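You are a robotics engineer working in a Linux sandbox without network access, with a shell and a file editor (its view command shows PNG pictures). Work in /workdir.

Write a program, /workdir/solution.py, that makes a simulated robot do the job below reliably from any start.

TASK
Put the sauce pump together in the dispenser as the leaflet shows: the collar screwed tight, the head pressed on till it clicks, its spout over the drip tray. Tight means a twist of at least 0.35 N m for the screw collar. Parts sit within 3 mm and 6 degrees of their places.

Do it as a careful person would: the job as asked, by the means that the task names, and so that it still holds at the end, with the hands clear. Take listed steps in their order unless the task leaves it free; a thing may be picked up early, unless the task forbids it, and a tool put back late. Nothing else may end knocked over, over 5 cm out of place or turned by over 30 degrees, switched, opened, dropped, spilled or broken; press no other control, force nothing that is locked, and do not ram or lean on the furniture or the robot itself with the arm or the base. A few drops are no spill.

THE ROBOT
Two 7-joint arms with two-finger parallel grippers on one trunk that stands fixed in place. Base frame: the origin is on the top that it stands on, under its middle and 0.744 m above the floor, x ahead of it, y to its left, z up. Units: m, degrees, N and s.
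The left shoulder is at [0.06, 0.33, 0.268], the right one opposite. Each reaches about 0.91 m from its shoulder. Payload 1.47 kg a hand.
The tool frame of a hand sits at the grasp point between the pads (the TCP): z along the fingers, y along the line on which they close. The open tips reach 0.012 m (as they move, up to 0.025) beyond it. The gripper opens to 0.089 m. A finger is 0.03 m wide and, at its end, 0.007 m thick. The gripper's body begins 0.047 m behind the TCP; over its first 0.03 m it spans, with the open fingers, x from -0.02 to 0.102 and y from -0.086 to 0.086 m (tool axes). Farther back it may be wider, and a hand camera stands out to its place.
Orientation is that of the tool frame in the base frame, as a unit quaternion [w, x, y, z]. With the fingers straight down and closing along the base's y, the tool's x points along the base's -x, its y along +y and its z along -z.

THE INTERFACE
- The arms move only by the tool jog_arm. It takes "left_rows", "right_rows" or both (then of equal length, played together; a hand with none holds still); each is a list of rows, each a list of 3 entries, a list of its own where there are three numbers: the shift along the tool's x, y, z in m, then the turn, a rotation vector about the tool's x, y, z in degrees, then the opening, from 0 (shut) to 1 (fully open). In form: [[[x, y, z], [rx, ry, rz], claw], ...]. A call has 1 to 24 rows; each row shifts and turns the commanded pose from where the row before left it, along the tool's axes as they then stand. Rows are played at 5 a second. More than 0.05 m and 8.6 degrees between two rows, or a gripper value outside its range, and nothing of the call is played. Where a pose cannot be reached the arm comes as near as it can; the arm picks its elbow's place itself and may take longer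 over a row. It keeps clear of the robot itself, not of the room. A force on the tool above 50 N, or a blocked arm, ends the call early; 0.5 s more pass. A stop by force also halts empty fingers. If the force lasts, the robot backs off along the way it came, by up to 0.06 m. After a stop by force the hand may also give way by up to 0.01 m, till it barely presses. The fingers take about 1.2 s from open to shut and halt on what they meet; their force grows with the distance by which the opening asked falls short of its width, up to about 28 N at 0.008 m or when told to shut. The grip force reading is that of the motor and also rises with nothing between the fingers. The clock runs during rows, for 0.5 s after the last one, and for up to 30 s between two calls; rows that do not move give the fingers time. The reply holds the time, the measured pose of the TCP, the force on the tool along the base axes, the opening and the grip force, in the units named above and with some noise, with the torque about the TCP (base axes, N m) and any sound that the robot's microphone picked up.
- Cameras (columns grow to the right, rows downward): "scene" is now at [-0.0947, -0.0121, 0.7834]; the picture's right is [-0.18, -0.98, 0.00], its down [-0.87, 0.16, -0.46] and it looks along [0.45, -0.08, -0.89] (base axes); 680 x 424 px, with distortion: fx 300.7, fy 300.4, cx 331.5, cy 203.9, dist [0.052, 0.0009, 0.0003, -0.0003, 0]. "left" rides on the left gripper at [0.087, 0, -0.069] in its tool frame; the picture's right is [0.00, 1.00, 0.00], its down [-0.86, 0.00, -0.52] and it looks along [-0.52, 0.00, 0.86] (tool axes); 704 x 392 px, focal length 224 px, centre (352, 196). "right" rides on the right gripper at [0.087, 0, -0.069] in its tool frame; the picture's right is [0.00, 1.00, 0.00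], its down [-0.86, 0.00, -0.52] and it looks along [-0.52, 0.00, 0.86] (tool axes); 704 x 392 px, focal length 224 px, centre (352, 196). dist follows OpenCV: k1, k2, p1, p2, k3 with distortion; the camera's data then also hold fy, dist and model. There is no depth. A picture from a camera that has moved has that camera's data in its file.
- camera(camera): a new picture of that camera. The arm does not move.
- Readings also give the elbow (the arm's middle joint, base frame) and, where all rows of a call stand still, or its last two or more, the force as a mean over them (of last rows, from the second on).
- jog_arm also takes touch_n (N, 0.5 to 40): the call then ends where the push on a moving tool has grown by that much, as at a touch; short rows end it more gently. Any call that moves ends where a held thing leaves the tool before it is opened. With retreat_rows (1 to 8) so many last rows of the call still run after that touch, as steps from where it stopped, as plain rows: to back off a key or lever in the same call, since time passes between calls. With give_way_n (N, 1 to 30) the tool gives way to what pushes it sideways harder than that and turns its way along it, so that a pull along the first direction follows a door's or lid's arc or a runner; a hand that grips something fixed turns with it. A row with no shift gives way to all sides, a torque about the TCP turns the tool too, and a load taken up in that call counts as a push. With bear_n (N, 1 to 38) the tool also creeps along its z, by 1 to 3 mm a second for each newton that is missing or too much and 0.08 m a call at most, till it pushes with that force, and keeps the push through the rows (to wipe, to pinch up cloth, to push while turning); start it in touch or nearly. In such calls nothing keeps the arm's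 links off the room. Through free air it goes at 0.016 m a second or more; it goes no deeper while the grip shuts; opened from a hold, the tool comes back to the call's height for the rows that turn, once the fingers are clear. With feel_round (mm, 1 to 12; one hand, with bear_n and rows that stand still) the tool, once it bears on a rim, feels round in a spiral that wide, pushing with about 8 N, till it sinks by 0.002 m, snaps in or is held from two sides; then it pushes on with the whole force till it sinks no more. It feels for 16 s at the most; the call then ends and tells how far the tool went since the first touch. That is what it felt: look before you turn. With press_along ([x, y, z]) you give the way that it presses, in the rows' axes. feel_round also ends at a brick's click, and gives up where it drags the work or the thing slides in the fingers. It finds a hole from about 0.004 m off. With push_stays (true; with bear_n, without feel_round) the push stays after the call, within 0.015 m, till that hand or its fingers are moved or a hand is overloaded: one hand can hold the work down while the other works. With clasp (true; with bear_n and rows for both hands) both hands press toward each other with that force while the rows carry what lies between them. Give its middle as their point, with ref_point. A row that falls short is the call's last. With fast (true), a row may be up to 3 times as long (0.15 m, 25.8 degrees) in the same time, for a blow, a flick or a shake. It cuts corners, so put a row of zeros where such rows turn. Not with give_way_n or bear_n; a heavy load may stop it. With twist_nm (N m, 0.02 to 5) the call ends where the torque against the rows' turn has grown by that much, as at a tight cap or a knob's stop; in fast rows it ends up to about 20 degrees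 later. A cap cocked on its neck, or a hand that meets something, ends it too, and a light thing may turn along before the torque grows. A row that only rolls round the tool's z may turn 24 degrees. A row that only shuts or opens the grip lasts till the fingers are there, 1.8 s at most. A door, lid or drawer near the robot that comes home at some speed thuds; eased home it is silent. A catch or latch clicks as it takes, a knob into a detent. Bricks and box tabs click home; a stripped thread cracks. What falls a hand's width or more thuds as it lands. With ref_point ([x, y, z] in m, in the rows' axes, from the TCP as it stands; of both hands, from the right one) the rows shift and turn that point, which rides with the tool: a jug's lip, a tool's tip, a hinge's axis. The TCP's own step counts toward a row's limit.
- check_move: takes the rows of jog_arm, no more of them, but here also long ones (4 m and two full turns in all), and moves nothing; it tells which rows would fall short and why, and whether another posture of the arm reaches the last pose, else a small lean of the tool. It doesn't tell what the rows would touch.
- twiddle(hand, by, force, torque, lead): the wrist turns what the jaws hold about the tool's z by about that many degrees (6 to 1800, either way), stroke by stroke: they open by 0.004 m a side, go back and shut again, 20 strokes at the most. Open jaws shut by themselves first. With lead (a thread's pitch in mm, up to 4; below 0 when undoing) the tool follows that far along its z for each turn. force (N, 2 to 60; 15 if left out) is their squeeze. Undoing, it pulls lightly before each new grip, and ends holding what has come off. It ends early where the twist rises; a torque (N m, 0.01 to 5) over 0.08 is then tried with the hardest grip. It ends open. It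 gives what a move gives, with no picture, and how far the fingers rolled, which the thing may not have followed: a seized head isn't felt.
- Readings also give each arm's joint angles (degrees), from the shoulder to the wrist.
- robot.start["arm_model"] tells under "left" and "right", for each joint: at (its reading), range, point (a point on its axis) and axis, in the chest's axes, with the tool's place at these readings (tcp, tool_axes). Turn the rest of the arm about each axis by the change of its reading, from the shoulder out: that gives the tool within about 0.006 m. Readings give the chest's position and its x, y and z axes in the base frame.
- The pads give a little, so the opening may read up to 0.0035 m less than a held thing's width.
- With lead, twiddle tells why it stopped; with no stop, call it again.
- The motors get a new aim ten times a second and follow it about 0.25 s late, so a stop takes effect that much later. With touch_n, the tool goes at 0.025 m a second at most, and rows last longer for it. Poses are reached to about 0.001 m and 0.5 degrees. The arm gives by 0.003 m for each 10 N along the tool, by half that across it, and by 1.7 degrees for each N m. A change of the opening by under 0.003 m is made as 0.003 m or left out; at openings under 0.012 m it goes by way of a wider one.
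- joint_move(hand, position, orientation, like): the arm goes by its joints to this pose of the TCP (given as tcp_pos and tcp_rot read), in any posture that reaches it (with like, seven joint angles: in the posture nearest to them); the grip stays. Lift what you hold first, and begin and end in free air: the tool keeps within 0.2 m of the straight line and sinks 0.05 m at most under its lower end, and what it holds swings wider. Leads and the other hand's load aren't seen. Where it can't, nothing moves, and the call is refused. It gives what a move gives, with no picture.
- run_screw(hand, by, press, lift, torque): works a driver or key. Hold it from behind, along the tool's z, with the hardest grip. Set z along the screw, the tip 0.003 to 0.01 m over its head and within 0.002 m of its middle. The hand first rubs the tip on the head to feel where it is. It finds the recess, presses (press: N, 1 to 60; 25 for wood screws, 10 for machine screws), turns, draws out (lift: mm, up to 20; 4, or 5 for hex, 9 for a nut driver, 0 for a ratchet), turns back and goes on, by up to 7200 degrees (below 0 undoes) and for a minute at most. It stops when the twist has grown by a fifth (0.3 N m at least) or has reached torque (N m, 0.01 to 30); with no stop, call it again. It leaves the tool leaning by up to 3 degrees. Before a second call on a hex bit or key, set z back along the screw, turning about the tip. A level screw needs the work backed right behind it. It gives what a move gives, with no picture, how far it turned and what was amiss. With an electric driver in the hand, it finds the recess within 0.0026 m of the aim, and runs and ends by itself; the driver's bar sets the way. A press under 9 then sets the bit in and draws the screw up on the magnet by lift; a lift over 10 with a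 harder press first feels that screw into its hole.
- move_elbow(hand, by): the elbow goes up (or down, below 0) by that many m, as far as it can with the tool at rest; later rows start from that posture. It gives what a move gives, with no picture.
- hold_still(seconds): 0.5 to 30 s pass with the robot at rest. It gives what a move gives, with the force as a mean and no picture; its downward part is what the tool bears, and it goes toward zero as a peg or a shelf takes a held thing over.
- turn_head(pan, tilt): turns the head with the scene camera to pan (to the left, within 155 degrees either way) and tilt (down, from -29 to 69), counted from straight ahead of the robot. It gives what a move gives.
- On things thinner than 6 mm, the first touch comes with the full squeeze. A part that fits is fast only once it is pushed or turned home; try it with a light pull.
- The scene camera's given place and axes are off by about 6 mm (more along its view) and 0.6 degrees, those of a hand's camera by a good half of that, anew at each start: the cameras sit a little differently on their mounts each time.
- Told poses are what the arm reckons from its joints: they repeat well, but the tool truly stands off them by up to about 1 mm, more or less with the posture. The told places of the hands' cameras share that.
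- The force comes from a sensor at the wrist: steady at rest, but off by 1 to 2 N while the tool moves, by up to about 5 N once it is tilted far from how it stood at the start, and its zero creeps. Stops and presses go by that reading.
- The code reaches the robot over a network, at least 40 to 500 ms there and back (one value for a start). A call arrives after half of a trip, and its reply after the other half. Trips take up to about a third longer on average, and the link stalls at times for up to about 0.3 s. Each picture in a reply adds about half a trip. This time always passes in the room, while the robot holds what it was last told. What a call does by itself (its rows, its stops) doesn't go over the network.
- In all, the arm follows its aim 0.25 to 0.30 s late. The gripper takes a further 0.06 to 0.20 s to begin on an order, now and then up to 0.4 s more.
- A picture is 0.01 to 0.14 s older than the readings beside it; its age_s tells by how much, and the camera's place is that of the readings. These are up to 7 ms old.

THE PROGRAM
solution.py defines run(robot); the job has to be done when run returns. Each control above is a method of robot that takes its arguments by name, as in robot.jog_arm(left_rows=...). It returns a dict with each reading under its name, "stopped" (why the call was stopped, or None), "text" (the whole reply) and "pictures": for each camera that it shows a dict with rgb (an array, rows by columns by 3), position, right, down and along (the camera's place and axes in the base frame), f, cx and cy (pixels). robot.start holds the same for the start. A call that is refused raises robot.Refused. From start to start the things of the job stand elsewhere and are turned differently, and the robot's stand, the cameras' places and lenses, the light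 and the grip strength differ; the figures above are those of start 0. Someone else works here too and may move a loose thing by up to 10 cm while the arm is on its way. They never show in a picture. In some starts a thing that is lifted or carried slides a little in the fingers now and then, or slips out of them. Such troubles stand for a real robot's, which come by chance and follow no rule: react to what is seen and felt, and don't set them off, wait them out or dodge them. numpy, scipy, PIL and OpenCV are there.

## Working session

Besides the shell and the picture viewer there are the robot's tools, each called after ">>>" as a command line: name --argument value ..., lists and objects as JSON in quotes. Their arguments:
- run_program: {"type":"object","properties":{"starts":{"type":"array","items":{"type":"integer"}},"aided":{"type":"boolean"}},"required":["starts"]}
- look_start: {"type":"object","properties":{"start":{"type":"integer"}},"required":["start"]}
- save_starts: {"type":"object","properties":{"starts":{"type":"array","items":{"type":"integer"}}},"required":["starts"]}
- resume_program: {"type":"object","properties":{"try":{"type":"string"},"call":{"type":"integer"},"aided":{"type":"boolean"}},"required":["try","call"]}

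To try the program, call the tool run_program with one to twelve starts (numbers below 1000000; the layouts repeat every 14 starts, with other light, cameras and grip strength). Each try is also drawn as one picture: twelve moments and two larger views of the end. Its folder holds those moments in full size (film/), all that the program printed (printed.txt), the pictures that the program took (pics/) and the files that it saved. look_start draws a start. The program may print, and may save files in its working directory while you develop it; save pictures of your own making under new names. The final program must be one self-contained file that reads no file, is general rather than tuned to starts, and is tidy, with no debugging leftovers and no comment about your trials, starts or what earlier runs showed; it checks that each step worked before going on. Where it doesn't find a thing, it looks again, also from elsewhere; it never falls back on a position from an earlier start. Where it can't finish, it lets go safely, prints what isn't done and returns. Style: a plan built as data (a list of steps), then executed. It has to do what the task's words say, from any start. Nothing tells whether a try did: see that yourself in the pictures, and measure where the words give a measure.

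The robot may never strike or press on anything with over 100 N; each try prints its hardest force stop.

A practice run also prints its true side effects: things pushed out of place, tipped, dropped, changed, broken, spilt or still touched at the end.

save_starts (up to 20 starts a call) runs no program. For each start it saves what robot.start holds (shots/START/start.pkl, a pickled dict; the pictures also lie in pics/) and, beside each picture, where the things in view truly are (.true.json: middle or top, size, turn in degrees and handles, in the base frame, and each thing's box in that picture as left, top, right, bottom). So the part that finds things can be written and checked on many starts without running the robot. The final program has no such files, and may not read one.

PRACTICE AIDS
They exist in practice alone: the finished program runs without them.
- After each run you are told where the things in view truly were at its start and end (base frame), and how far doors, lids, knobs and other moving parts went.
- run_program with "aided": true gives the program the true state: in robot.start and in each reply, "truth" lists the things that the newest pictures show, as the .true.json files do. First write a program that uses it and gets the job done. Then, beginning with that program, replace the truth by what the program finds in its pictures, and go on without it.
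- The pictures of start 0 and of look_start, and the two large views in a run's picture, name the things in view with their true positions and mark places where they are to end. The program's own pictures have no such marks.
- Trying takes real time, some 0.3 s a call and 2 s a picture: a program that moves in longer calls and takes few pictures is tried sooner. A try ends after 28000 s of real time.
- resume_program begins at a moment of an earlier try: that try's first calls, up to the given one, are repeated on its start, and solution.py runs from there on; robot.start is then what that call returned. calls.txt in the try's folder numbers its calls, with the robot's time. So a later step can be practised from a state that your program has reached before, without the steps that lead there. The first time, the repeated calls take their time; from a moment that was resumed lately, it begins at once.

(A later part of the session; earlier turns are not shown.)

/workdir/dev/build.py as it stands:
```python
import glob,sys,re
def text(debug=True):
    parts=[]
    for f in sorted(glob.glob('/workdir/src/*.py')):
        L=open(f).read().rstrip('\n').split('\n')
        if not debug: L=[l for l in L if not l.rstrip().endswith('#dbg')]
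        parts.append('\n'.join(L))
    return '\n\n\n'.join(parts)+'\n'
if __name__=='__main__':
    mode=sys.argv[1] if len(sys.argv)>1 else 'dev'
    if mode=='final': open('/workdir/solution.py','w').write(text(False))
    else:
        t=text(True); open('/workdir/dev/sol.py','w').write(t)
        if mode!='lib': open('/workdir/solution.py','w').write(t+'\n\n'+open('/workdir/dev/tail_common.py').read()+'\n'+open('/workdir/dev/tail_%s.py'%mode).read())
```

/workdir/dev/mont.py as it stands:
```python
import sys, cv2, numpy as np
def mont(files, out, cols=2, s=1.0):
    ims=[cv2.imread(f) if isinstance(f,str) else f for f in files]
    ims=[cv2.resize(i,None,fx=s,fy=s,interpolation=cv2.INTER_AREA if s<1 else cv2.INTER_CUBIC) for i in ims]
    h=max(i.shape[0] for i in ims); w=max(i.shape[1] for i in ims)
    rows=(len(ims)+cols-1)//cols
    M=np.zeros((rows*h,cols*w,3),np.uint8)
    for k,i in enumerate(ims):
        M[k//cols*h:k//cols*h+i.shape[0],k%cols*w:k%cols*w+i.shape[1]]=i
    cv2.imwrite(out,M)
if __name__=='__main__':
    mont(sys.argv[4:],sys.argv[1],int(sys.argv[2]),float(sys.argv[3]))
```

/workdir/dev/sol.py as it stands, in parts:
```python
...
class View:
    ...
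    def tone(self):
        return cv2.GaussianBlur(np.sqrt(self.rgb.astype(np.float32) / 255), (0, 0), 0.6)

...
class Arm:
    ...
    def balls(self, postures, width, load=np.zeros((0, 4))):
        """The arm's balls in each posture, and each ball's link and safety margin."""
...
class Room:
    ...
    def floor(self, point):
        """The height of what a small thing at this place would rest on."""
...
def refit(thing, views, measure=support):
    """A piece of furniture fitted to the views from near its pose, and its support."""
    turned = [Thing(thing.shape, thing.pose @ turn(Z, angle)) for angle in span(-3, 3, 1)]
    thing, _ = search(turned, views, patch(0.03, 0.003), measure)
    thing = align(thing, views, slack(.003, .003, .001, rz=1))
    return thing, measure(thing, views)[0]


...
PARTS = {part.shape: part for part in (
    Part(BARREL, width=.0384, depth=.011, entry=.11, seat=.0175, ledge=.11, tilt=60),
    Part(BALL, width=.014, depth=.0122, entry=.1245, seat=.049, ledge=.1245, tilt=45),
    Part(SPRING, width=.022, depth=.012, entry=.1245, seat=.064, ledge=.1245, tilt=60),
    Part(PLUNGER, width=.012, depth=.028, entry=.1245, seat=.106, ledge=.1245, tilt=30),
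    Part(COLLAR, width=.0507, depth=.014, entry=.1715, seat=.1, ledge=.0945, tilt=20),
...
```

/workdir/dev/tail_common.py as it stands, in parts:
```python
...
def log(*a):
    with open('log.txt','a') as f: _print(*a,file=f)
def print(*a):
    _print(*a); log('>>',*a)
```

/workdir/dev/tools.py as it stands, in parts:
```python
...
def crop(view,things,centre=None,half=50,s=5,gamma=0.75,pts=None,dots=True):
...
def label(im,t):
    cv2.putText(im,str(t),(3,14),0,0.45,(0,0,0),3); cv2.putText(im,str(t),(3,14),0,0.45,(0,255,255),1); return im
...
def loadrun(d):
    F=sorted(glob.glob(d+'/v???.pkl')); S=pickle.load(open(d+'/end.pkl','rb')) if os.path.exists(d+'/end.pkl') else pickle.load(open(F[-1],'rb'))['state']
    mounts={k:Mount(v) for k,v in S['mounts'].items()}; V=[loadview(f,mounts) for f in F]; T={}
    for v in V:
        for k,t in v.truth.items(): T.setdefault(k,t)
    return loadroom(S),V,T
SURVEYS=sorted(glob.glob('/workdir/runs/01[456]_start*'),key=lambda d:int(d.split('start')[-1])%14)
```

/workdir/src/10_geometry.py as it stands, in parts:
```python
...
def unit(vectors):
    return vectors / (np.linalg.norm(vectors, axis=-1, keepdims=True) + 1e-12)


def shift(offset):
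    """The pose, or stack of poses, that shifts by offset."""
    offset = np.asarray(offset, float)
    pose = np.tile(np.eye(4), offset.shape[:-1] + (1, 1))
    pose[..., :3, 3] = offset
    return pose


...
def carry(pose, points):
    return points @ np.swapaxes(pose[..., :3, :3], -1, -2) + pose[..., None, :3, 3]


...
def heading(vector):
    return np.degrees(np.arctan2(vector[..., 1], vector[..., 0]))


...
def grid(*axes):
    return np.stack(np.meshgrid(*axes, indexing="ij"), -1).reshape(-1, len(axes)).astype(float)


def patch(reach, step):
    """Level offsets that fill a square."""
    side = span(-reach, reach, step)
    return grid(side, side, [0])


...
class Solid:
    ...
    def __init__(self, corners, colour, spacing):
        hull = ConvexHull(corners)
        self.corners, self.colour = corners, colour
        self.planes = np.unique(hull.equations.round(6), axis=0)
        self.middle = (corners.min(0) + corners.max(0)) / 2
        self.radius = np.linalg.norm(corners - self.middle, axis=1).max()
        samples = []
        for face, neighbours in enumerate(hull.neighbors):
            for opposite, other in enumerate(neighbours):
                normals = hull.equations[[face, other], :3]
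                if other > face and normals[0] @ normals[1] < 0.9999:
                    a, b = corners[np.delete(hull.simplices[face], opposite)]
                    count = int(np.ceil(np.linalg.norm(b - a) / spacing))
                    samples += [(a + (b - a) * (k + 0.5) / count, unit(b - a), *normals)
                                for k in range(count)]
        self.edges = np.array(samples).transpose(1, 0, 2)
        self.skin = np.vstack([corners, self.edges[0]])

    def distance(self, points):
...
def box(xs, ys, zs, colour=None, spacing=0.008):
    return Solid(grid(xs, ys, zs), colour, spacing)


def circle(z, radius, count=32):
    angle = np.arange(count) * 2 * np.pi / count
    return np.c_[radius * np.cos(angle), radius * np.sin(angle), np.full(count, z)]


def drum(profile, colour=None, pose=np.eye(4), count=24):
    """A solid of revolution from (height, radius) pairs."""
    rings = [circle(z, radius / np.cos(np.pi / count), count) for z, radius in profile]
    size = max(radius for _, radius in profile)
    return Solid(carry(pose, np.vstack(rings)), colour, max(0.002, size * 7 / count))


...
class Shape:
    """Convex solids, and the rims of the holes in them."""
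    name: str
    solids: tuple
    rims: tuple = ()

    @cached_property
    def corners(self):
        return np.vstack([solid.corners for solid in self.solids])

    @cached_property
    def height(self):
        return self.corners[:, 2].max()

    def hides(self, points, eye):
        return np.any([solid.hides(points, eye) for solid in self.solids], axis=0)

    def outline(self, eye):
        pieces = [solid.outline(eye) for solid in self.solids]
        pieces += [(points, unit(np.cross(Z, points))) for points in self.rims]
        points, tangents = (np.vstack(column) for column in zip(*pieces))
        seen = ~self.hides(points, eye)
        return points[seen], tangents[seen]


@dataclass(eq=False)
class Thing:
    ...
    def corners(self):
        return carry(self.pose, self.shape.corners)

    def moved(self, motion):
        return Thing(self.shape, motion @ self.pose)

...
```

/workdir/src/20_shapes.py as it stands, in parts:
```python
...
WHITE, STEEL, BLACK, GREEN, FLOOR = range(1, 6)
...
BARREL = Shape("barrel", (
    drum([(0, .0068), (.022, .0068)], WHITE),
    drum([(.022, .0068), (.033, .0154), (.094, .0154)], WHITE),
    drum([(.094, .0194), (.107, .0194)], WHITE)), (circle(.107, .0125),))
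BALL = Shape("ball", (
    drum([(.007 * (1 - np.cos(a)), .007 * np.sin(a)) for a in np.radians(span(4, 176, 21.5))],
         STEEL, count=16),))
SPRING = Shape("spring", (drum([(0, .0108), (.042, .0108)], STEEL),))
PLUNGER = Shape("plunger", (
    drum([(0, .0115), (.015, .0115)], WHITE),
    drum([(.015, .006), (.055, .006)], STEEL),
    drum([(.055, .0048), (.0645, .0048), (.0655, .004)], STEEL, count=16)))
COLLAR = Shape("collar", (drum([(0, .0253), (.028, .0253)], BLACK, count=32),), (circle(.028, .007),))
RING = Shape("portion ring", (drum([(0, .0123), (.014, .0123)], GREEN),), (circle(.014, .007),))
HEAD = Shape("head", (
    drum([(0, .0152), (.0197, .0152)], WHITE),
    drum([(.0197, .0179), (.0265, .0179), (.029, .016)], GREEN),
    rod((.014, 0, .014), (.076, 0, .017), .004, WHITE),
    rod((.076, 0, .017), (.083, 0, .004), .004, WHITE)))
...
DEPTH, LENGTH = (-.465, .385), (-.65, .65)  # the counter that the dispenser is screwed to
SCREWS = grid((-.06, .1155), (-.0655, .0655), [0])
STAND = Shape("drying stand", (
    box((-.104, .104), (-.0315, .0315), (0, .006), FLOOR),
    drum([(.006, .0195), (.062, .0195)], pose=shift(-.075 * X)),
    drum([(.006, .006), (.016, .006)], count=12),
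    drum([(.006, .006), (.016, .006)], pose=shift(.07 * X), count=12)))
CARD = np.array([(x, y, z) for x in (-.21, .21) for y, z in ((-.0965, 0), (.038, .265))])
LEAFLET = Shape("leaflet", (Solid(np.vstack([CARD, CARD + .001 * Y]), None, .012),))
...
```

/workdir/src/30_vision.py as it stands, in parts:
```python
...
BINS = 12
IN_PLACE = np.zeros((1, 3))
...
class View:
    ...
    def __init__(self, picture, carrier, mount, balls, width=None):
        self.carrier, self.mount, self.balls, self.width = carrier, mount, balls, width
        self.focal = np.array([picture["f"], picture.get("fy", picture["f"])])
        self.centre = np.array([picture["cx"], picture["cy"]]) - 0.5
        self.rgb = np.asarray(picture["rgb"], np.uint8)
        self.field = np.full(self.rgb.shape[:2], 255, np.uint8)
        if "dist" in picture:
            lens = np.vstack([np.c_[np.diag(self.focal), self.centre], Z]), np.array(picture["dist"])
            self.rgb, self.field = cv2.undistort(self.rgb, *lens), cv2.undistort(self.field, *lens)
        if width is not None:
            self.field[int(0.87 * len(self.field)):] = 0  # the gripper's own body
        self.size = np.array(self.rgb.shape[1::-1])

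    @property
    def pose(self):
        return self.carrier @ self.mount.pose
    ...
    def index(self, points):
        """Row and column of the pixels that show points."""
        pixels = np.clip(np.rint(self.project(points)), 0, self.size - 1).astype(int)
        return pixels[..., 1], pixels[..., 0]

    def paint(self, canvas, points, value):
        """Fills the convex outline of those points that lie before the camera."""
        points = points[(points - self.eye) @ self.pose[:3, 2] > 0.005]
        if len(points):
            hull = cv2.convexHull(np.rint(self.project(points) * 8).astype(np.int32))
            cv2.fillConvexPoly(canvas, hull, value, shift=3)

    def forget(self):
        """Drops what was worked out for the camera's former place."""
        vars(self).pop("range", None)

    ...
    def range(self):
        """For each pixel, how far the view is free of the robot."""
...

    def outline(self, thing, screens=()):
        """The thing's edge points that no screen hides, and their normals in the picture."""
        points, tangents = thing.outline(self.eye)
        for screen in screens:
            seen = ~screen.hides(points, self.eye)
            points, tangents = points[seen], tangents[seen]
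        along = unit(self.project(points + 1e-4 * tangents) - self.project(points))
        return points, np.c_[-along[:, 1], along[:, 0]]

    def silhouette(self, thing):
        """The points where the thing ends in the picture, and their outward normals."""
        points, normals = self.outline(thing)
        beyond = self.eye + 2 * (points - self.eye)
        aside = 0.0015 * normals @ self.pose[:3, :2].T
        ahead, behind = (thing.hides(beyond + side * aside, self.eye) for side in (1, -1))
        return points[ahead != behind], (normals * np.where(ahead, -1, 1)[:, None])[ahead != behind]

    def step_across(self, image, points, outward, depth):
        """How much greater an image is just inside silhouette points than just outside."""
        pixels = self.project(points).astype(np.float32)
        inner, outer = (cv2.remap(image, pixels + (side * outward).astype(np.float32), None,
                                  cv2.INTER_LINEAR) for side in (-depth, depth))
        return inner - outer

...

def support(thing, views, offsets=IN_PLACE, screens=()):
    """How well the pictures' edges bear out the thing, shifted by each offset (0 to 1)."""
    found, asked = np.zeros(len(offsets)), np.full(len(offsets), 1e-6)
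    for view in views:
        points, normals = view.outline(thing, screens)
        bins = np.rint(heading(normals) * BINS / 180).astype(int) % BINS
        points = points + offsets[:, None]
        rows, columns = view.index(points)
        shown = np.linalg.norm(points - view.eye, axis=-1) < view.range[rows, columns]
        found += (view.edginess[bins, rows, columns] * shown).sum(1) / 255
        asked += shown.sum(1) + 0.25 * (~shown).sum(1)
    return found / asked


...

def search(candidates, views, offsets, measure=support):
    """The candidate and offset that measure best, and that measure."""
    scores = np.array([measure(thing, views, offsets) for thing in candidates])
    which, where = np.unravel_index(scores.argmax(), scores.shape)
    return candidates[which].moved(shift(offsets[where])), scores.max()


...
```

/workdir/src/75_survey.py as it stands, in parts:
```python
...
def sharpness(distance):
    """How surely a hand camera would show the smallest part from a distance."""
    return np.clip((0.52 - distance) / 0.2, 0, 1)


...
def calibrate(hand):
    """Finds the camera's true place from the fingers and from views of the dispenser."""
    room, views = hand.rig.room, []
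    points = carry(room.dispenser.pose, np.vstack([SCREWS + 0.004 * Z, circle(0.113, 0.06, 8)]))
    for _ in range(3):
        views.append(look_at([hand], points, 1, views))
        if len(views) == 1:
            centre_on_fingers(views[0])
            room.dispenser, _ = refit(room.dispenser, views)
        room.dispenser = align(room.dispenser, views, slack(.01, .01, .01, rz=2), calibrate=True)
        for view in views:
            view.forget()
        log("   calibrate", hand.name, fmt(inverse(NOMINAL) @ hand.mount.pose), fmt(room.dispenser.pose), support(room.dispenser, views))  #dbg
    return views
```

View /workdir/v/a.png

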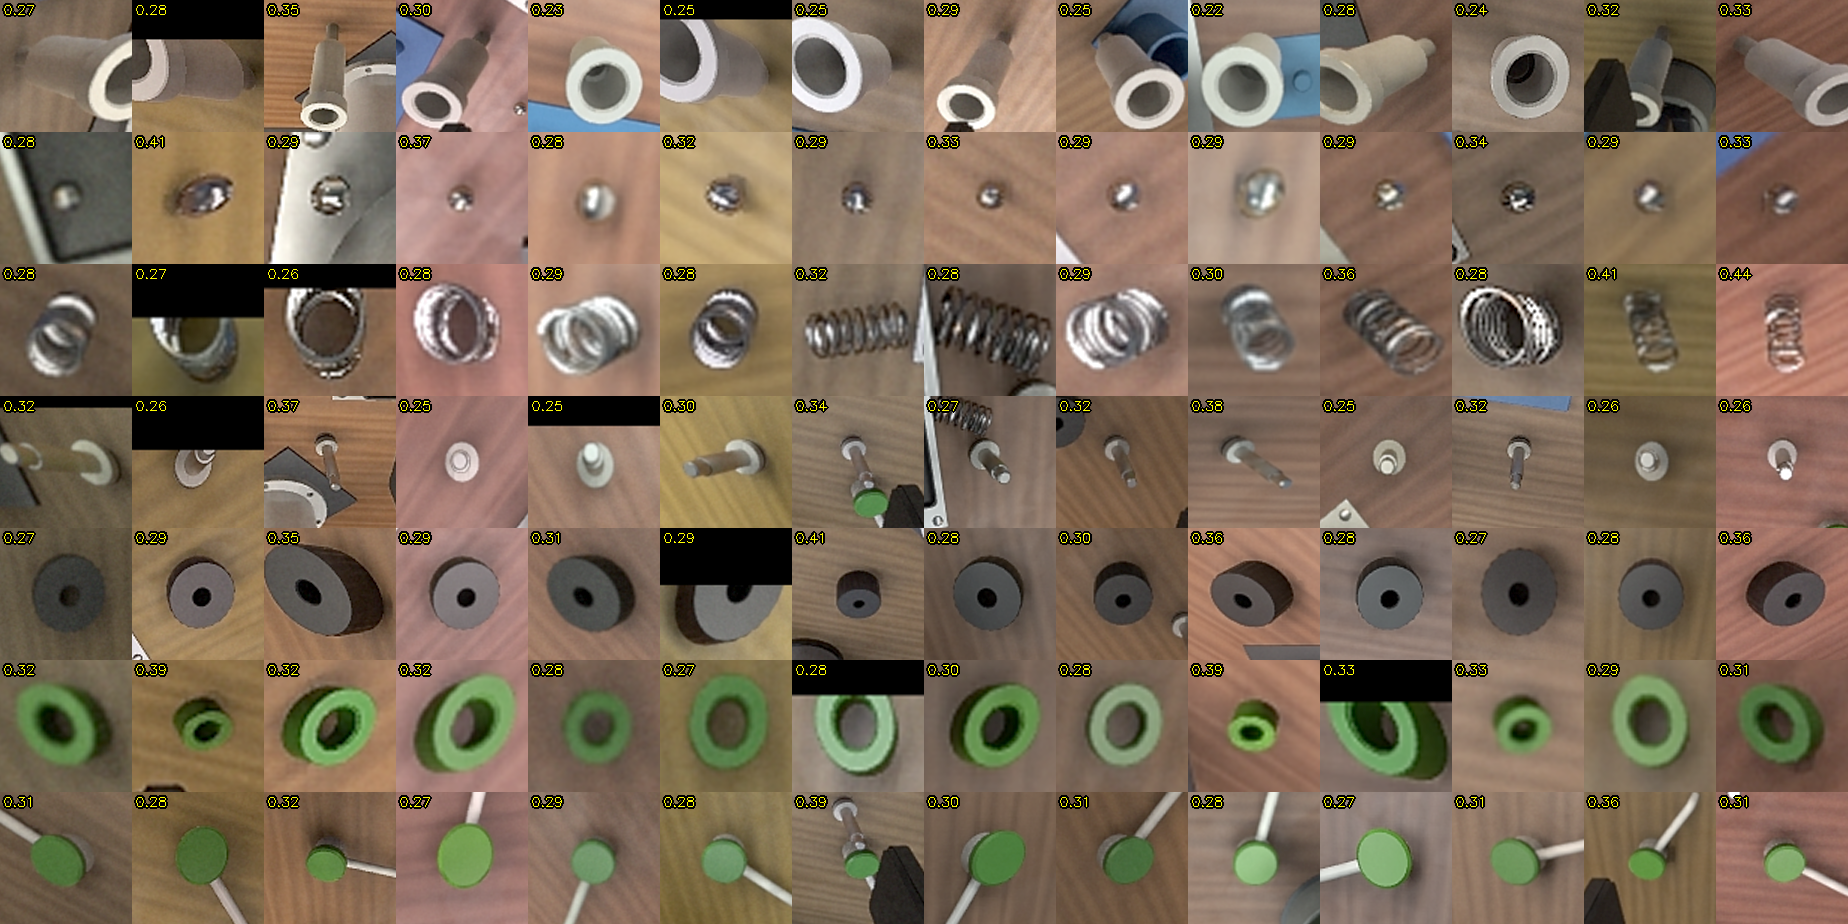

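```bash
cd /workdir && cat > dev/t12.py <<'E'
from tools import *
rows=[]
for d,k in ((SURVEYS[0],0),(SURVEYS[2],1),(SURVEYS[9],0)):
    room,V,T=loadrun(d); v=V[k]
    grey=np.log(v.tone.mean(2)+.1); c=np.sqrt(cv2.cornerMinEigenVal(grey,3).clip(0))
    t8=(v.tone*255).astype(np.uint8); dev=abs(np.log(t8+20.)-np.log(cv2.medianBlur(t8,41)+20.)).max(2)
    g=lambda a:cv2.cvtColor((a.clip(0,1)*255).astype(np.uint8),cv2.COLOR_GRAY2BGR)
    rows.append(np.hstack([v.rgb[:340,:,::-1],g(c/.03)[:340],g(dev/.3)[:340]]))
cv2.imwrite('v/a.png',np.vstack(rows))
E
python dev/t12.py
```

```text
(no output)
```

View /workdir/v/a.png

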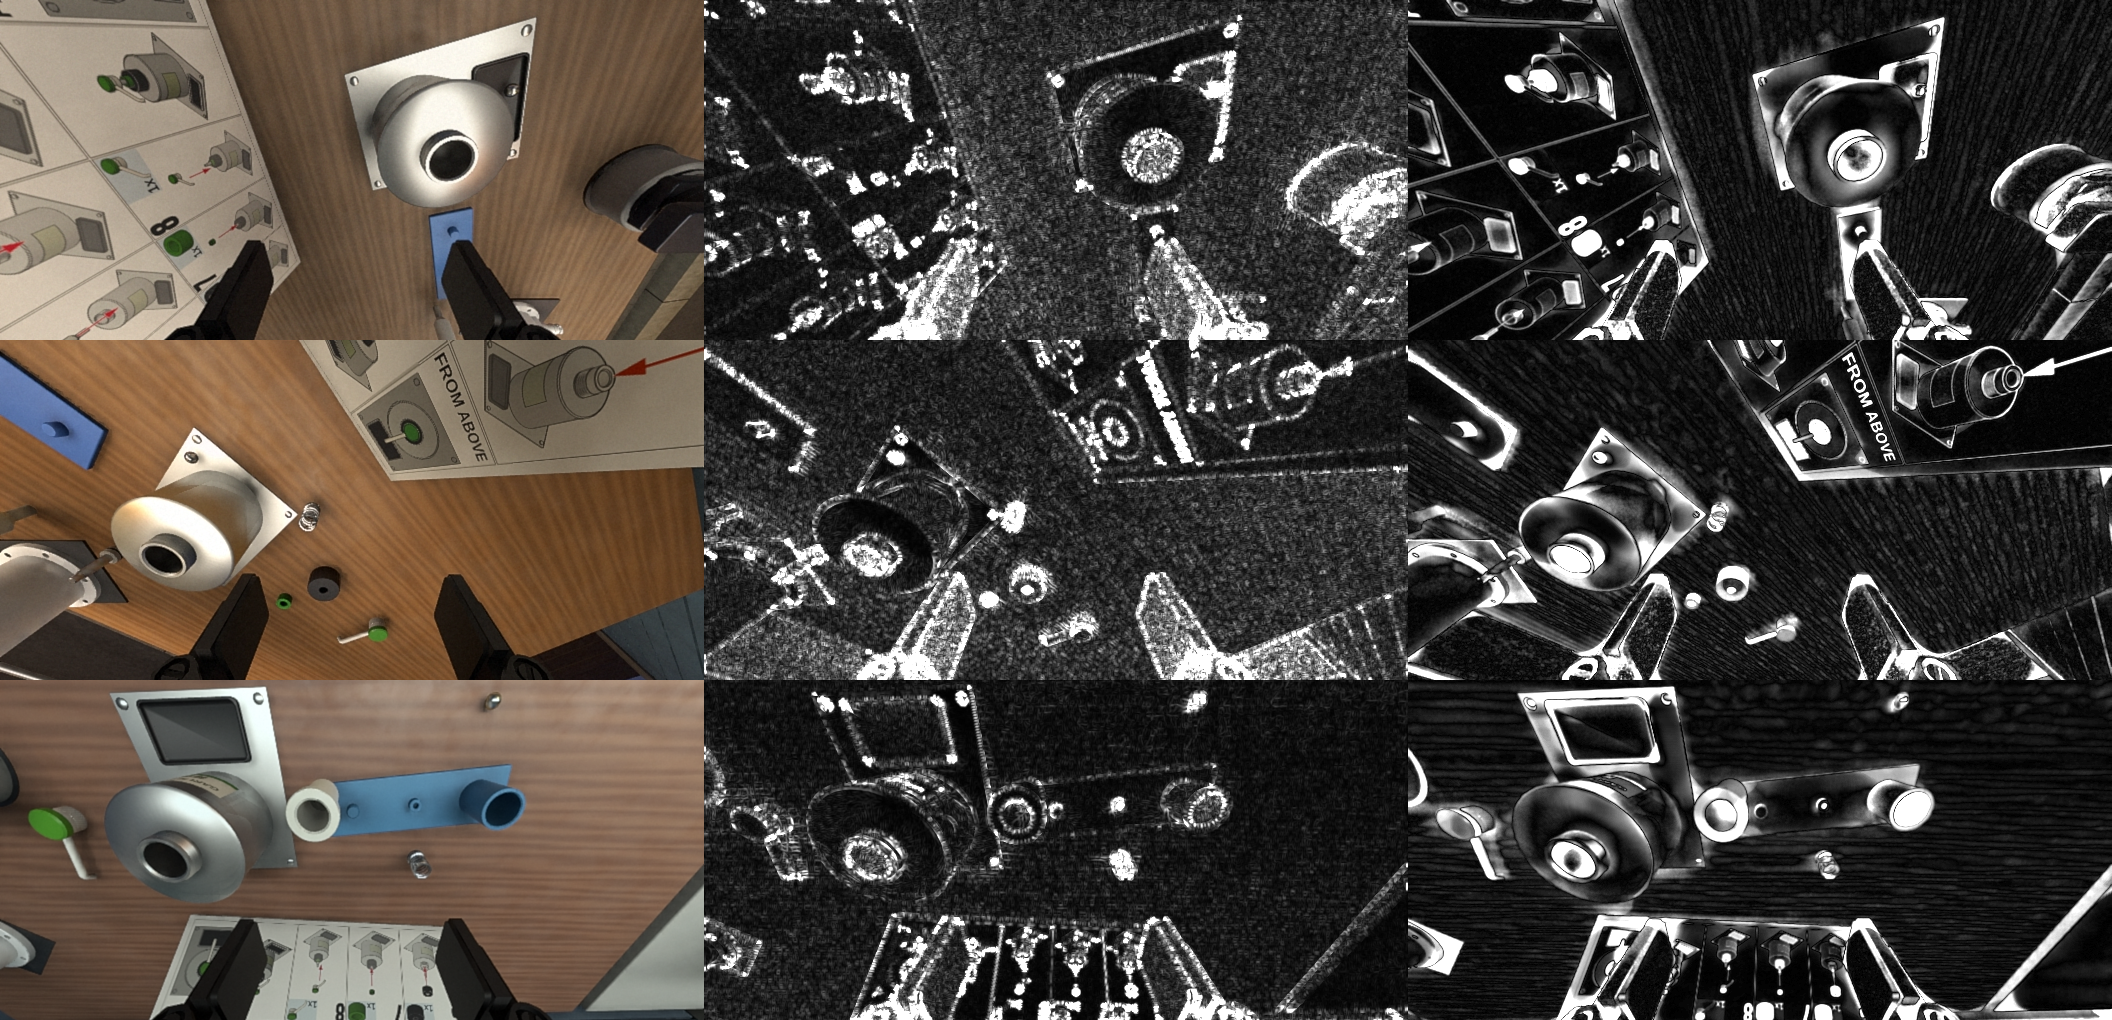

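```bash
cd /workdir && python - <<'E'
p='src/30_vision.py'; s=open(p).read()
s=s.replace('''        self.size = np.array(self.rgb.shape[1::-1])
''','''        self.size = np.array(self.rgb.shape[1::-1])
        self.corners = {}
        self.uncover()
''')
a=s.index("    def forget(self):"); b=s.index("    @cached_property\n    def tone")
s=s[:a]+'''    def uncover(self):
        """Works out, for each pixel, how far the view is free of the robot."""
        self.range = np.full(self.rgb.shape[:2], 9.0, np.float32)
        sight, radii = self.balls[:, :3] - self.eye, self.balls[:, 3]
        distance, pose = np.linalg.norm(sight, axis=1), self.pose
        across = unit(np.cross(sight, pose[:3, 1]))
        axes = np.stack([across, np.cross(unit(sight), across), across], 1)
        for k in np.argsort(-distance):
            if sight[k] @ pose[:3, 2] > 1.1 * radii[k]:
                radius = radii[k] / np.sqrt(1 - (radii[k] / distance[k]) ** 2)
                self.paint(self.range, self.balls[k, :3] + circle(0, radius, 12) @ axes[k], distance[k])
        self.range *= cv2.erode(self.field, np.ones((7, 7)), borderValue=0) == 255

    def cover(self, thing, border=0.003):
        """Blanks out a thing that is accounted for; of its flat floors, only the rims."""
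        for solid in thing.shape.solids:
            local = thing.shape.rims_of_floors if solid.colour == FLOOR else [solid.corners]
            for points in local:
                middle = (points.min(0) + points.max(0)) / 2
                self.paint(self.range, carry(thing.pose, points + border * np.sign(points - middle)), 0)

    def read(self, image, points, *layers):
        """An image's values at points, and which of the points are shown."""
        rows, columns = self.index(points)
        shown = np.linalg.norm(points - self.eye, axis=-1) < self.range[rows, columns]
        return image[(*layers, rows, columns)], shown

    def shows(self, points):
        return self.read(self.range, points)[1]

'''+s[b:]
s=s.replace('''    def outline(self, thing, screens=()):''','''    @cached_property
    def greenness(self):
        red, green, blue = np.moveaxis(np.log(self.tone + 0.05), 2, 0)
        return np.clip((green - np.maximum(red, blue) - 0.015) / 0.04, 0, 1)

    @cached_property
    def stir(self):
        """Where the picture is not that of a plain surface."""
        levels = (255 * self.tone).astype(np.uint8)
        odd = cv2.absdiff(levels, cv2.medianBlur(levels, 41)).max(2) > 16
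        return cv2.dilate(cv2.medianBlur(odd.astype(np.uint8), 3), np.ones((9, 9)))

    def glitter(self, window):
        """How much the picture changes in every direction within a window (0 to 1)."""
        if window not in self.corners:
            change = cv2.cornerMinEigenVal(self.tone.mean(2), window).clip(0)
            self.corners[window] = change / (change + 0.012 ** 2)
        return self.corners[window]

    def outline(self, thing, screens=()):''')
a=s.index("def support(thing"); b=s.index("def search(")
s=s[:a]+'''def evidence(gauge):
    """Makes a measure for a thing at many offsets: the mean of what the gauge reads in the
    views, held down where they show little of it."""
    def measure(thing, views, offsets=IN_PLACE):
        found, asked = np.zeros(len(offsets)), 0.25
        for view in views:
            values, shown = gauge(thing, view, offsets[:, None])
            found = found + (values * shown).sum(1) / max(shown.shape[1], 1)
            asked = asked + shown.sum(1) / max(shown.shape[1], 1)
        return found / asked
    return measure


@evidence
def support(thing, view, offsets):
    """Edges along the thing's outline."""
    points, normals = view.outline(thing)
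    bins = np.rint(heading(normals) * BINS / 180).astype(int) % BINS
    values, shown = view.read(view.edginess, points + offsets, bins)
    return values / 255, shown


@evidence
def pallor(thing, view, offsets):
    """The thing standing out pale from its surroundings."""
    points, outward = view.silhouette(thing)
    step = view.step_across(np.log(view.tone[..., 2] + 0.1), points + offsets, outward, 2)
    return np.clip(step / 0.2, -1, 1), view.shows(points + offsets)


@evidence
def verdure(thing, view, offsets):
    """Green on the thing's green solid."""
    solid = next(solid for solid in thing.shape.solids if solid.colour == GREEN)
    return view.read(view.greenness, carry(thing.pose, solid.core) + offsets)


@evidence
def sparkle(thing, view, offsets):
    """Glints all over a steel thing, and none round it."""
    scale = view.focal[0] / np.linalg.norm(thing.middle - view.eye)
    glitter = view.glitter(2 * int(np.clip(0.002 * scale, 1, 4)) + 1)
    points, outward = view.silhouette(thing)
    beside = points + 0.0045 * outward @ view.pose[:3, :2].T
    inner, shown = view.read(glitter, thing.middle + 0.6 * (points - thing.middle) + offsets)
    outer, bare = view.read(glitter, beside + offsets)
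    return inner - outer * bare, shown


'''+s[b:]
s=s.replace("    view.forget()","    view.uncover()")
open(p,'w').write(s)

p='src/10_geometry.py'; s=open(p).read()
s=s.replace("        self.skin = np.vstack([corners, self.edges[0]])\n","        self.core = self.middle + 0.8 * (corners - self.middle)\n")
open(p,'w').write(s)

p='src/30_vision.py'; s=open(p).read()
a=s.index("    def cover(self"); b=s.index("    def read(self")
s=s[:a]+'''    def cover(self, thing, border=0.003):
        """Blanks out a thing that is accounted for, but not the floors that it offers."""
        for solid in thing.shape.solids:
            if solid.colour != FLOOR:
                swollen = solid.corners + border * np.sign(solid.corners - solid.middle)
                self.paint(self.range, carry(thing.pose, swollen), 0)

'''+s[b:]
open(p,'w').write(s)
p='src/75_survey.py'; s=open(p).read()
s=s.replace("view.forget()","view.uncover()")
open(p,'w').write(s)

p='src/20_shapes.py'; s=open(p).read()
s=s.replace('''SCREWS = grid((-.06, .1155), (-.0655, .0655), [0])
''','''SCREWS = grid((-.06, .1155), (-.0655, .0655), [0])
FITTINGS = Shape("screws and rims", (
    *(drum([(0, .0035), (.002, .0035)], pose=shift(screw), count=8) for screw in SCREWS),
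    *(box((x - .001, x + .001), (y - .001, y + .001), (.003, .006))
      for x, y in grid((.064, .116), (-.046, .046)))))
''')
open(p,'w').write(s)
E
cat > src/72_finding.py <<'E'
# ---------------------------------------------------------------- finding the parts

TILE = 0.03
CAP = Shape("head without its spout", HEAD.solids[:2])
# The least likeness that is believed, with the parts that are surest to tell coming first.
BELIEF = {HEAD: .3, RING: .3, COLLAR: .3, BARREL: .3, PLUNGER: .3, SPRING: .3, BALL: .3}


def likeness(thing, views, offsets=IN_PLACE):
    """How well the views bear out a part, shifted by each offset."""
    if thing.shape in (BALL, SPRING):
        return sparkle(thing, views, offsets)
    edges = support(thing, views, offsets)
    if thing.shape in (RING, HEAD, CAP):
        return edges * np.minimum(verdure(thing, views, offsets) / 0.5, 1)
    return edges


def facing(views, point, count=4):
    """The views that show a place best."""
    views = [view for view in views if view.shows(point + patch(0.02, 0.02)).any()]
    return sorted(views, key=lambda view: np.linalg.norm(point - view.eye))[:count]


def stirred_tiles(room, views):
    """The middles of those tiles of the counter where every view sees something."""
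    cells = room.cells(0.005) + 0.009 * Z
    votes = np.zeros((2, len(cells)))
    for view in views:
        stir, shown = view.read(view.stir, cells)
        weight = shown * sharpness(np.linalg.norm(cells - view.eye, axis=1))
        votes += [weight * stir, weight]
    stirred = cells[(votes[0] > 0.7 * votes[1]) & (votes[1] > 0.3)]
    tiles = np.unique(np.rint(stirred / TILE) * TILE * (1, 1, 0), axis=0)
    return tiles + room.top * Z


def settled(room, thing):
    """The part set down on the floor under it."""
    return thing.moved(shift((room.floor(thing.middle) - thing.corners[:, 2].min()) * Z))


def spot(room, shape, tiles, views):
    """The best pose for a part on the tiles, and its likeness."""
    found = [(None, 0)]
    for tile in tiles:
        near = facing(views, tile + 0.01 * Z)
        thing = settled(room, Thing(CAP if shape is HEAD else shape, shift(tile)))
        found.append(search([thing], near, patch(TILE / 2, 0.0025), likeness))
    return sorted(found, key=lambda entry: -entry[1])
E
cat > dev/t13.py <<'E'
from tools import *
for d in (SURVEYS if len(sys.argv)<2 else [SURVEYS[int(a)] for a in sys.argv[1:]]):
    room,V,T=loadrun(d); V=V[:7]; t0=time.time()
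    room.leaflet,a=refit(room.leaflet,V,pallor); room.stand,b=refit(room.stand,V)
    err=lambda t,u:(1000*(t.middle-u.middle)).round(0).astype(int)
    print(d[-8:],'leaflet %.2f'%a,err(room.leaflet,T[LEAFLET]),'stand %.2f'%b,STAND in T and err(room.stand,T[STAND]),'%.1fs'%(time.time()-t0),end=' '); t0=time.time()
    for v in V:
        for t in room.furniture+[Thing(FITTINGS,room.dispenser.pose)]: v.cover(t)
    tiles=stirred_tiles(room,V); print(len(tiles),'tiles')
    for sh in BELIEF:
        F=spot(room,sh,tiles,V); t=T[sh]
        good=[(s,f) for f,s in F if f and np.linalg.norm((f.middle-t.middle)[:2])<.008]; bad=[(s,f) for f,s in F if f and np.linalg.norm((f.middle-t.middle)[:2])>.025]
        print('    %-8s'%sh.name[:8],'true %.2f'%likeness(t,facing(V,t.middle))[0],good and '%.2f %s'%(good[0][0],err(good[0][1],t)),'| false %.2f'%bad[0][0],bad[0][1].middle[:2].round(2),end='')
        if sh in (COLLAR,PLUNGER,BALL): print()
        for v in V: v.cover(t)
        tiles=stirred_tiles(room,V)
    print('    left',len(tiles),'%.1fs'%(time.time()-t0),flush=True)
E
export OMP_NUM_THREADS=1; (python dev/t13.py 0 1 2 3 4 5 6 > /tmp/a.txt 2>&1 & python dev/t13.py 7 8 9 10 11 12 13 > /tmp/b.txt 2>&1; wait); cat /tmp/a.txt /tmp/b.txt | cut -c1-220
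```

```text
_start14 leaflet 0.80 [ 1 -1  4] stand 0.57 [ 0 -1  1] 0.8s 174 tiles
    head     true 0.50 0.43 [ 0 -1 -1] | false 0.14 [ 0.25 -0.38]    portion  true 0.47 0.53 [-1  1 -1] | false 0.07 [ 0.34 -0.01]    collar   true 0.50 0.46 [ 1 -3 -1] | false 0.28 [ 0.27 -0.1 ]
    barrel   true 0.41 0.39 [-2  4 -1] | false 0.24 [ 0.26 -0.63]    plunger  true 0.33 0.32 [1 0 0] | false 0.29 [ 0.25 -0.09]
    spring   true 0.64 0.61 [ 1  0 -1] | false 0.27 [ 0.59 -0.67]    ball     true 0.63 0.65 [ 1 -1  1] | false 0.41 [ 0.18 -0.04]
    left 163 7.0s
4_start1 leaflet 0.64 [0 0 5] stand 0.55 [ 1 -1  0] 0.7s 205 tiles
    head     true 0.40 0.50 [2 0 0] | false 0.13 [ 0.52 -0.46]    portion  true 0.37 0.46 [ 3 -2 -1] | false 0.11 [ 0.27 -0.18]    collar   true 0.58 0.61 [ 0  0 -1] | false 0.22 [ 0.13 -0.43]
    barrel   true 0.44 0.40 [0 2 0] | false 0.21 [0.47 0.06]    plunger  true 0.33 0.40 [ 1 -1  0] | false 0.24 [0.03 0.04]
    spring   true 0.66 0.65 [ 0  1 -1] | false 0.33 [ 0.28 -0.2 ]    ball     true 0.55 0.56 [-1 -1 -1] | false 0.41 [ 0.43 -0.2 ]
    left 200 8.4s
5_start2 leaflet 0.70 [2 0 4] stand 0.57 [ 1 -1  1] 0.8s 190 tiles
    head     true 0.42 0.39 [ 0  1 -1] | false 0.17 [ 0.43 -0.37]    portion  true 0.55 0.61 [0 2 0] | false 0.01 [ 0.5  -0.36]    collar   true 0.55 0.59 [1 0 0] | false 0.30 [ 0.4 -0.2]
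    barrel   true 0.41 0.46 [-1  1 -1] | false 0.25 [ 0.42 -0.2 ]    plunger  true 0.47 0.45 [-1  1 -1] | false 0.33 [ 0.41 -0.19]
    spring   true 0.58 0.58 [-2 -3  0] | false 0.47 [ 0.35 -0.14]    ball     true 0.74 0.75 [1 1 0] | false 0.48 [ 0.26 -0.12]
    left 187 8.2s
5_start3 leaflet 0.79 [ 1 -1  5] stand 0.55 [ 1 -1  2] 0.8s 195 tiles
    head     true 0.50 0.45 [ 2  2 -1] | false 0.20 [ 0.43 -0.46]    portion  true 0.58 0.52 [-2 -1 -1] | false 0.00 [ 0.32 -0.4 ]    collar   true 0.60 0.61 [ 0 -1 -1] | false 0.30 [ 0.43 -0.16]
    barrel   true 0.49 0.42 [-2 -2 -1] | false 0.23 [ 0.88 -0.4 ]    plunger  true 0.45 0.42 [ 0 -1 -1] | false 0.28 [ 0.43 -0.14]
    spring   true 0.74 0.75 [ 1  0 -1] | false 0.44 [0.75 0.  ]    ball     true 0.65 0.63 [-2 -2 -1] | false 0.52 [ 0.29 -0.12]
    left 185 7.6s
5_start4 leaflet 0.78 [2 0 4] stand 0.54 [1 0 3] 0.8s 194 tiles
    head     true 0.51 0.40 [ 1 -4 -1] | false 0.16 [ 0.7 -0.2]    portion  true 0.51 0.49 [ 0 -1  0] | false 0.05 [ 0.53 -0.03]    collar   true 0.59 0.55 [-1 -2  0] | false 0.34 [ 0.48 -0.11]
    barrel   true 0.52 0.48 [-1 -1 -1] | false 0.26 [0.16 0.05]    plunger  true 0.45 0.41 [2 0 0] | false 0.32 [ 0.48 -0.13]
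    spring   true 0.61 0.60 [1 1 0] | false 0.38 [0.4  0.03]    ball     true 0.68 0.71 [2 2 0] | false 0.51 [0.08 0.13]
    left 182 7.6s
5_start5 leaflet 0.82 [ 0 -1  4] stand 0.59 [-1  0  0] 0.8s 193 tiles
    head     true 0.46 0.45 [-1  2 -1] | false 0.16 [0.37 0.1 ]    portion  true 0.60 0.52 [-1  1 -1] | false 0.01 [0.54 0.23]    collar   true 0.61 0.53 [-2  2 -1] | false 0.27 [0.81 0.22]
    barrel   true 0.48 0.43 [ 0  1 -1] | false 0.20 [0.8  0.06]    plunger  true 0.47 0.45 [ 0 -1  0] | false 0.30 [0.49 0.18]
    spring   true 0.70 0.71 [ 0  0 -1] | false 0.33 [0.78 0.31]    ball     true 0.58 0.60 [ 3  1 -1] | false 0.52 [0.56 0.26]
    left 176 8.2s
5_start6 leaflet 0.72 [1 1 5] stand 0.50 [ 0 -1  1] 0.7s 229 tiles
    head     true 0.50 0.45 [-2 -1 -1] | false 0.20 [0.36 0.32]    portion  true 0.64 0.49 [-2  2 -2] | false 0.10 [ 0.43 -0.22]    collar   true 0.52 0.56 [-3 -3 -2] | false 0.27 [0.35 0.08]
    barrel   true 0.30 0.44 [ 1  0 -1] | false 0.24 [0.86 0.42]    plunger  true 0.43 0.39 [ 0  1 -1] | false 0.26 [ 0.02 -0.04]
    spring   true 0.30 0.44 [-3  2  9] | false 0.39 [0.91 0.42]    ball     true 0.58 0.60 [ 3  2 -2] | false 0.60 [0.21 0.19]
    left 216 8.2s
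5_start7 leaflet 0.78 [ 0 -2  3] stand 0.57 [0 0 1] 0.8s 167 tiles
    head     true 0.48 0.48 [ 0 -1  0] | false 0.16 [0.31 0.27]    portion  true 0.54 0.51 [1 1 0] | false 0.01 [0.18 0.15]    collar   true 0.50 0.49 [ 0 -1  0] | false 0.28 [-0.03  0.32]
    barrel   true 0.27 0.25 [-4 -4  0] | false 0.18 [0.06 0.04]    plunger  true 0.42 0.39 [ 1 -1  0] | false 0.32 [0.4  0.03]
    spring   true 0.24 0.48 [ 2  6 10] | false 0.33 [-0.03  0.3 ]    ball     true 0.65 0.66 [ 2 -1  0] | false 0.64 [0.36 0.24]
    left 160 6.8s
6_start8 leaflet 0.80 [-1  0  3] stand 0.53 [1 0 1] 0.7s 182 tiles
    head     true 0.46 0.44 [ 1 -1 -1] | false 0.12 [ 0.63 -0.28]    portion  true 0.57 0.55 [ 1 -1 -1] | false 0.01 [0.04 0.02]    collar   true 0.58 0.57 [-1 -2 -1] | false 0.25 [ 0.55 -0.03]
    barrel   true 0.35 0.30 [-1  0 -2] | false 0.19 [ 0.6  -0.03]    plunger  true 0.41 0.41 [ 0  1 -1] | false 0.23 [0.07 0.05]
    spring   true 0.66 0.69 [-2 -2 -1] | false 0.35 [ 0.56 -0.14]    ball     true 0.70 0.70 [-1  0 -1] | false 0.44 [0.03 0.05]
    left 166 7.5s
6_start9 leaflet 0.66 [ 1 -2  0] stand 0.42 [-1  1 -2] 0.8s 225 tiles
    head     true 0.53 0.50 [0 0 0] | false 0.26 [0.08 0.21]    portion  true 0.59 0.54 [ 1 -1 -1] | false 0.04 [0.24 0.08]    collar   true 0.60 0.55 [-1  0 -1] | false 0.30 [0.25 0.09]
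    barrel   true 0.46 0.34 [-1  5 -8] | false 0.24 [0.29 0.12]    plunger  true 0.32 0.30 [2 1 0] | false 0.35 [0.29 0.11]
    spring   true 0.52 0.53 [-4  2 -1] | false 0.48 [ 0.36 -0.19]    ball     true 0.56 0.58 [ 2  3 -1] | false 0.58 [ 0.37 -0.19]
    left 217 9.0s
_start10 leaflet 0.78 [-1  2  3] stand 0.54 [ 1 -1  2] 0.8s 247 tiles
    head     true 0.37 0.41 [ 3 -1 -1] | false 0.18 [ 0.3  -0.31]    portion  true 0.51 0.52 [ 1  0 -1] | false 0.02 [-0.08  0.43]    collar   true 0.43 0.45 [ 0  0 -1] | false 0.39 [ 0.32 -0.08]
    barrel   true 0.28 0.34 [-1  0 -1] | false 0.27 [ 0.33 -0.09]    plunger  true 0.35 0.35 [ 1  2 -1] | false 0.30 [ 0.34 -0.08]
    spring   true 0.66 0.69 [-1  2 -1] | false 0.49 [0.36 0.18]    ball     true 0.68 0.67 [-1  2 -1] | false 0.56 [0.55 0.28]
    left 236 9.2s
_start11 leaflet 0.58 [1 1 3] stand 0.54 [ 1 -1  2] 0.8s 206 tiles
    head     true 0.36 0.40 [ 2 -4 -1] | false 0.19 [ 0.43 -0.38]    portion  true 0.49 0.54 [ 2  1 -2] | false 0.01 [0.23 0.57]    collar   true 0.56 0.53 [ 1 -1 -2] | false 0.33 [ 0.36 -0.13]
    barrel   true 0.50 0.47 [ 1  1 -1] | false 0.24 [ 0.38 -0.14]    plunger  true 0.43 0.42 [-2  0 -1] | false 0.32 [ 0.38 -0.14]
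    spring   true 0.60 0.62 [-1  3 -2] | false 0.37 [ 0.17 -0.31]    ball     true 0.74 0.74 [-2 -1 -2] | false 0.51 [ 0.34 -0.06]
    left 193 7.9s
_start12 leaflet 0.74 [0 0 2] stand 0.56 [-1 -1  0] 0.8s 188 tiles
    head     true 0.52 0.41 [-3 -2  0] | false 0.17 [ 0.24 -0.45]    portion  true 0.54 0.49 [2 2 0] | false 0.02 [ 0.26 -0.26]    collar   true 0.53 0.49 [1 0 0] | false 0.30 [ 0.24 -0.26]
    barrel   true 0.47 0.47 [0 1 0] | false 0.26 [ 0.5  -0.02]    plunger  true 0.39 0.40 [1 2 0] | false 0.28 [ 0.56 -0.08]
    spring   true 0.57 0.59 [ 0 -1  0] | false 0.42 [ 0.58 -0.1 ]    ball     true 0.73 0.73 [-1  0  0] | false 0.50 [ 0.42 -0.74]
    left 181 7.0s
_start13 leaflet 0.76 [ 0 -1  5] stand 0.55 [ 1 -1  2] 0.8s 222 tiles
    head     true 0.54 0.47 [ 0 -1 -2] | false 0.16 [ 0.08 -0.22]    portion  true 0.53 0.55 [-2 -1 -1] | false 0.01 [ 0.24 -0.31]    collar   true 0.62 0.62 [-1 -1 -1] | false 0.31 [ 0.3  -0.08]
    barrel   true 0.46 0.49 [-1  1 -2] | false 0.25 [ 0.32 -0.08]    plunger  true 0.40 0.32 [-1 -2 -2] | false 0.33 [ 0.31 -0.07]
    spring   true 0.56 0.54 [-3  1 -1] | false 0.40 [0.37 0.18]    ball     true 0.65 0.61 [-2  0 -1] | false 0.59 [0.59 0.2 ]
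    left 213 8.6s
```

```bash
cd /workdir && cat > dev/t14.py <<'E'
from tools import *
C=[(0,.18,-.04),(1,.43,-.2),(2,.26,-.12),(3,.29,-.12),(4,.08,.13),(5,.56,.26),(6,.21,.19),(8,.03,.05),(9,.37,-.19),(10,.55,.28),(11,.34,-.06),(12,.42,-.74),(13,.59,.2)]
cols=[]
for k,x,y in C:
    room,V,T=loadrun(SURVEYS[k]); V=V[:7]
    room.leaflet,a=refit(room.leaflet,V,pallor); room.stand,b=refit(room.stand,V)
    for v in V:
        for t in room.furniture+[Thing(FITTINGS,room.dispenser.pose)]+[T[s] for s in PARTS if s is not BALL]: v.cover(t)
    t,s=spot(room,BALL,[np.r_[x,y,room.top]],V)[0]; col=[]
    for v in facing(V,t.middle):
        v.rgb=v.rgb.copy(); v.rgb[v.range==0,2]+=60
        col.append(label(crop(v,[t],half=25,s=3),'%.2f'%sparkle(t,[v])[0]))
    cols.append(np.vstack(col+[col[0]*0]*(4-len(col))))
cv2.imwrite('v/a.png',np.hstack(cols))
E
python dev/t14.py
```

```text
(no output)
```

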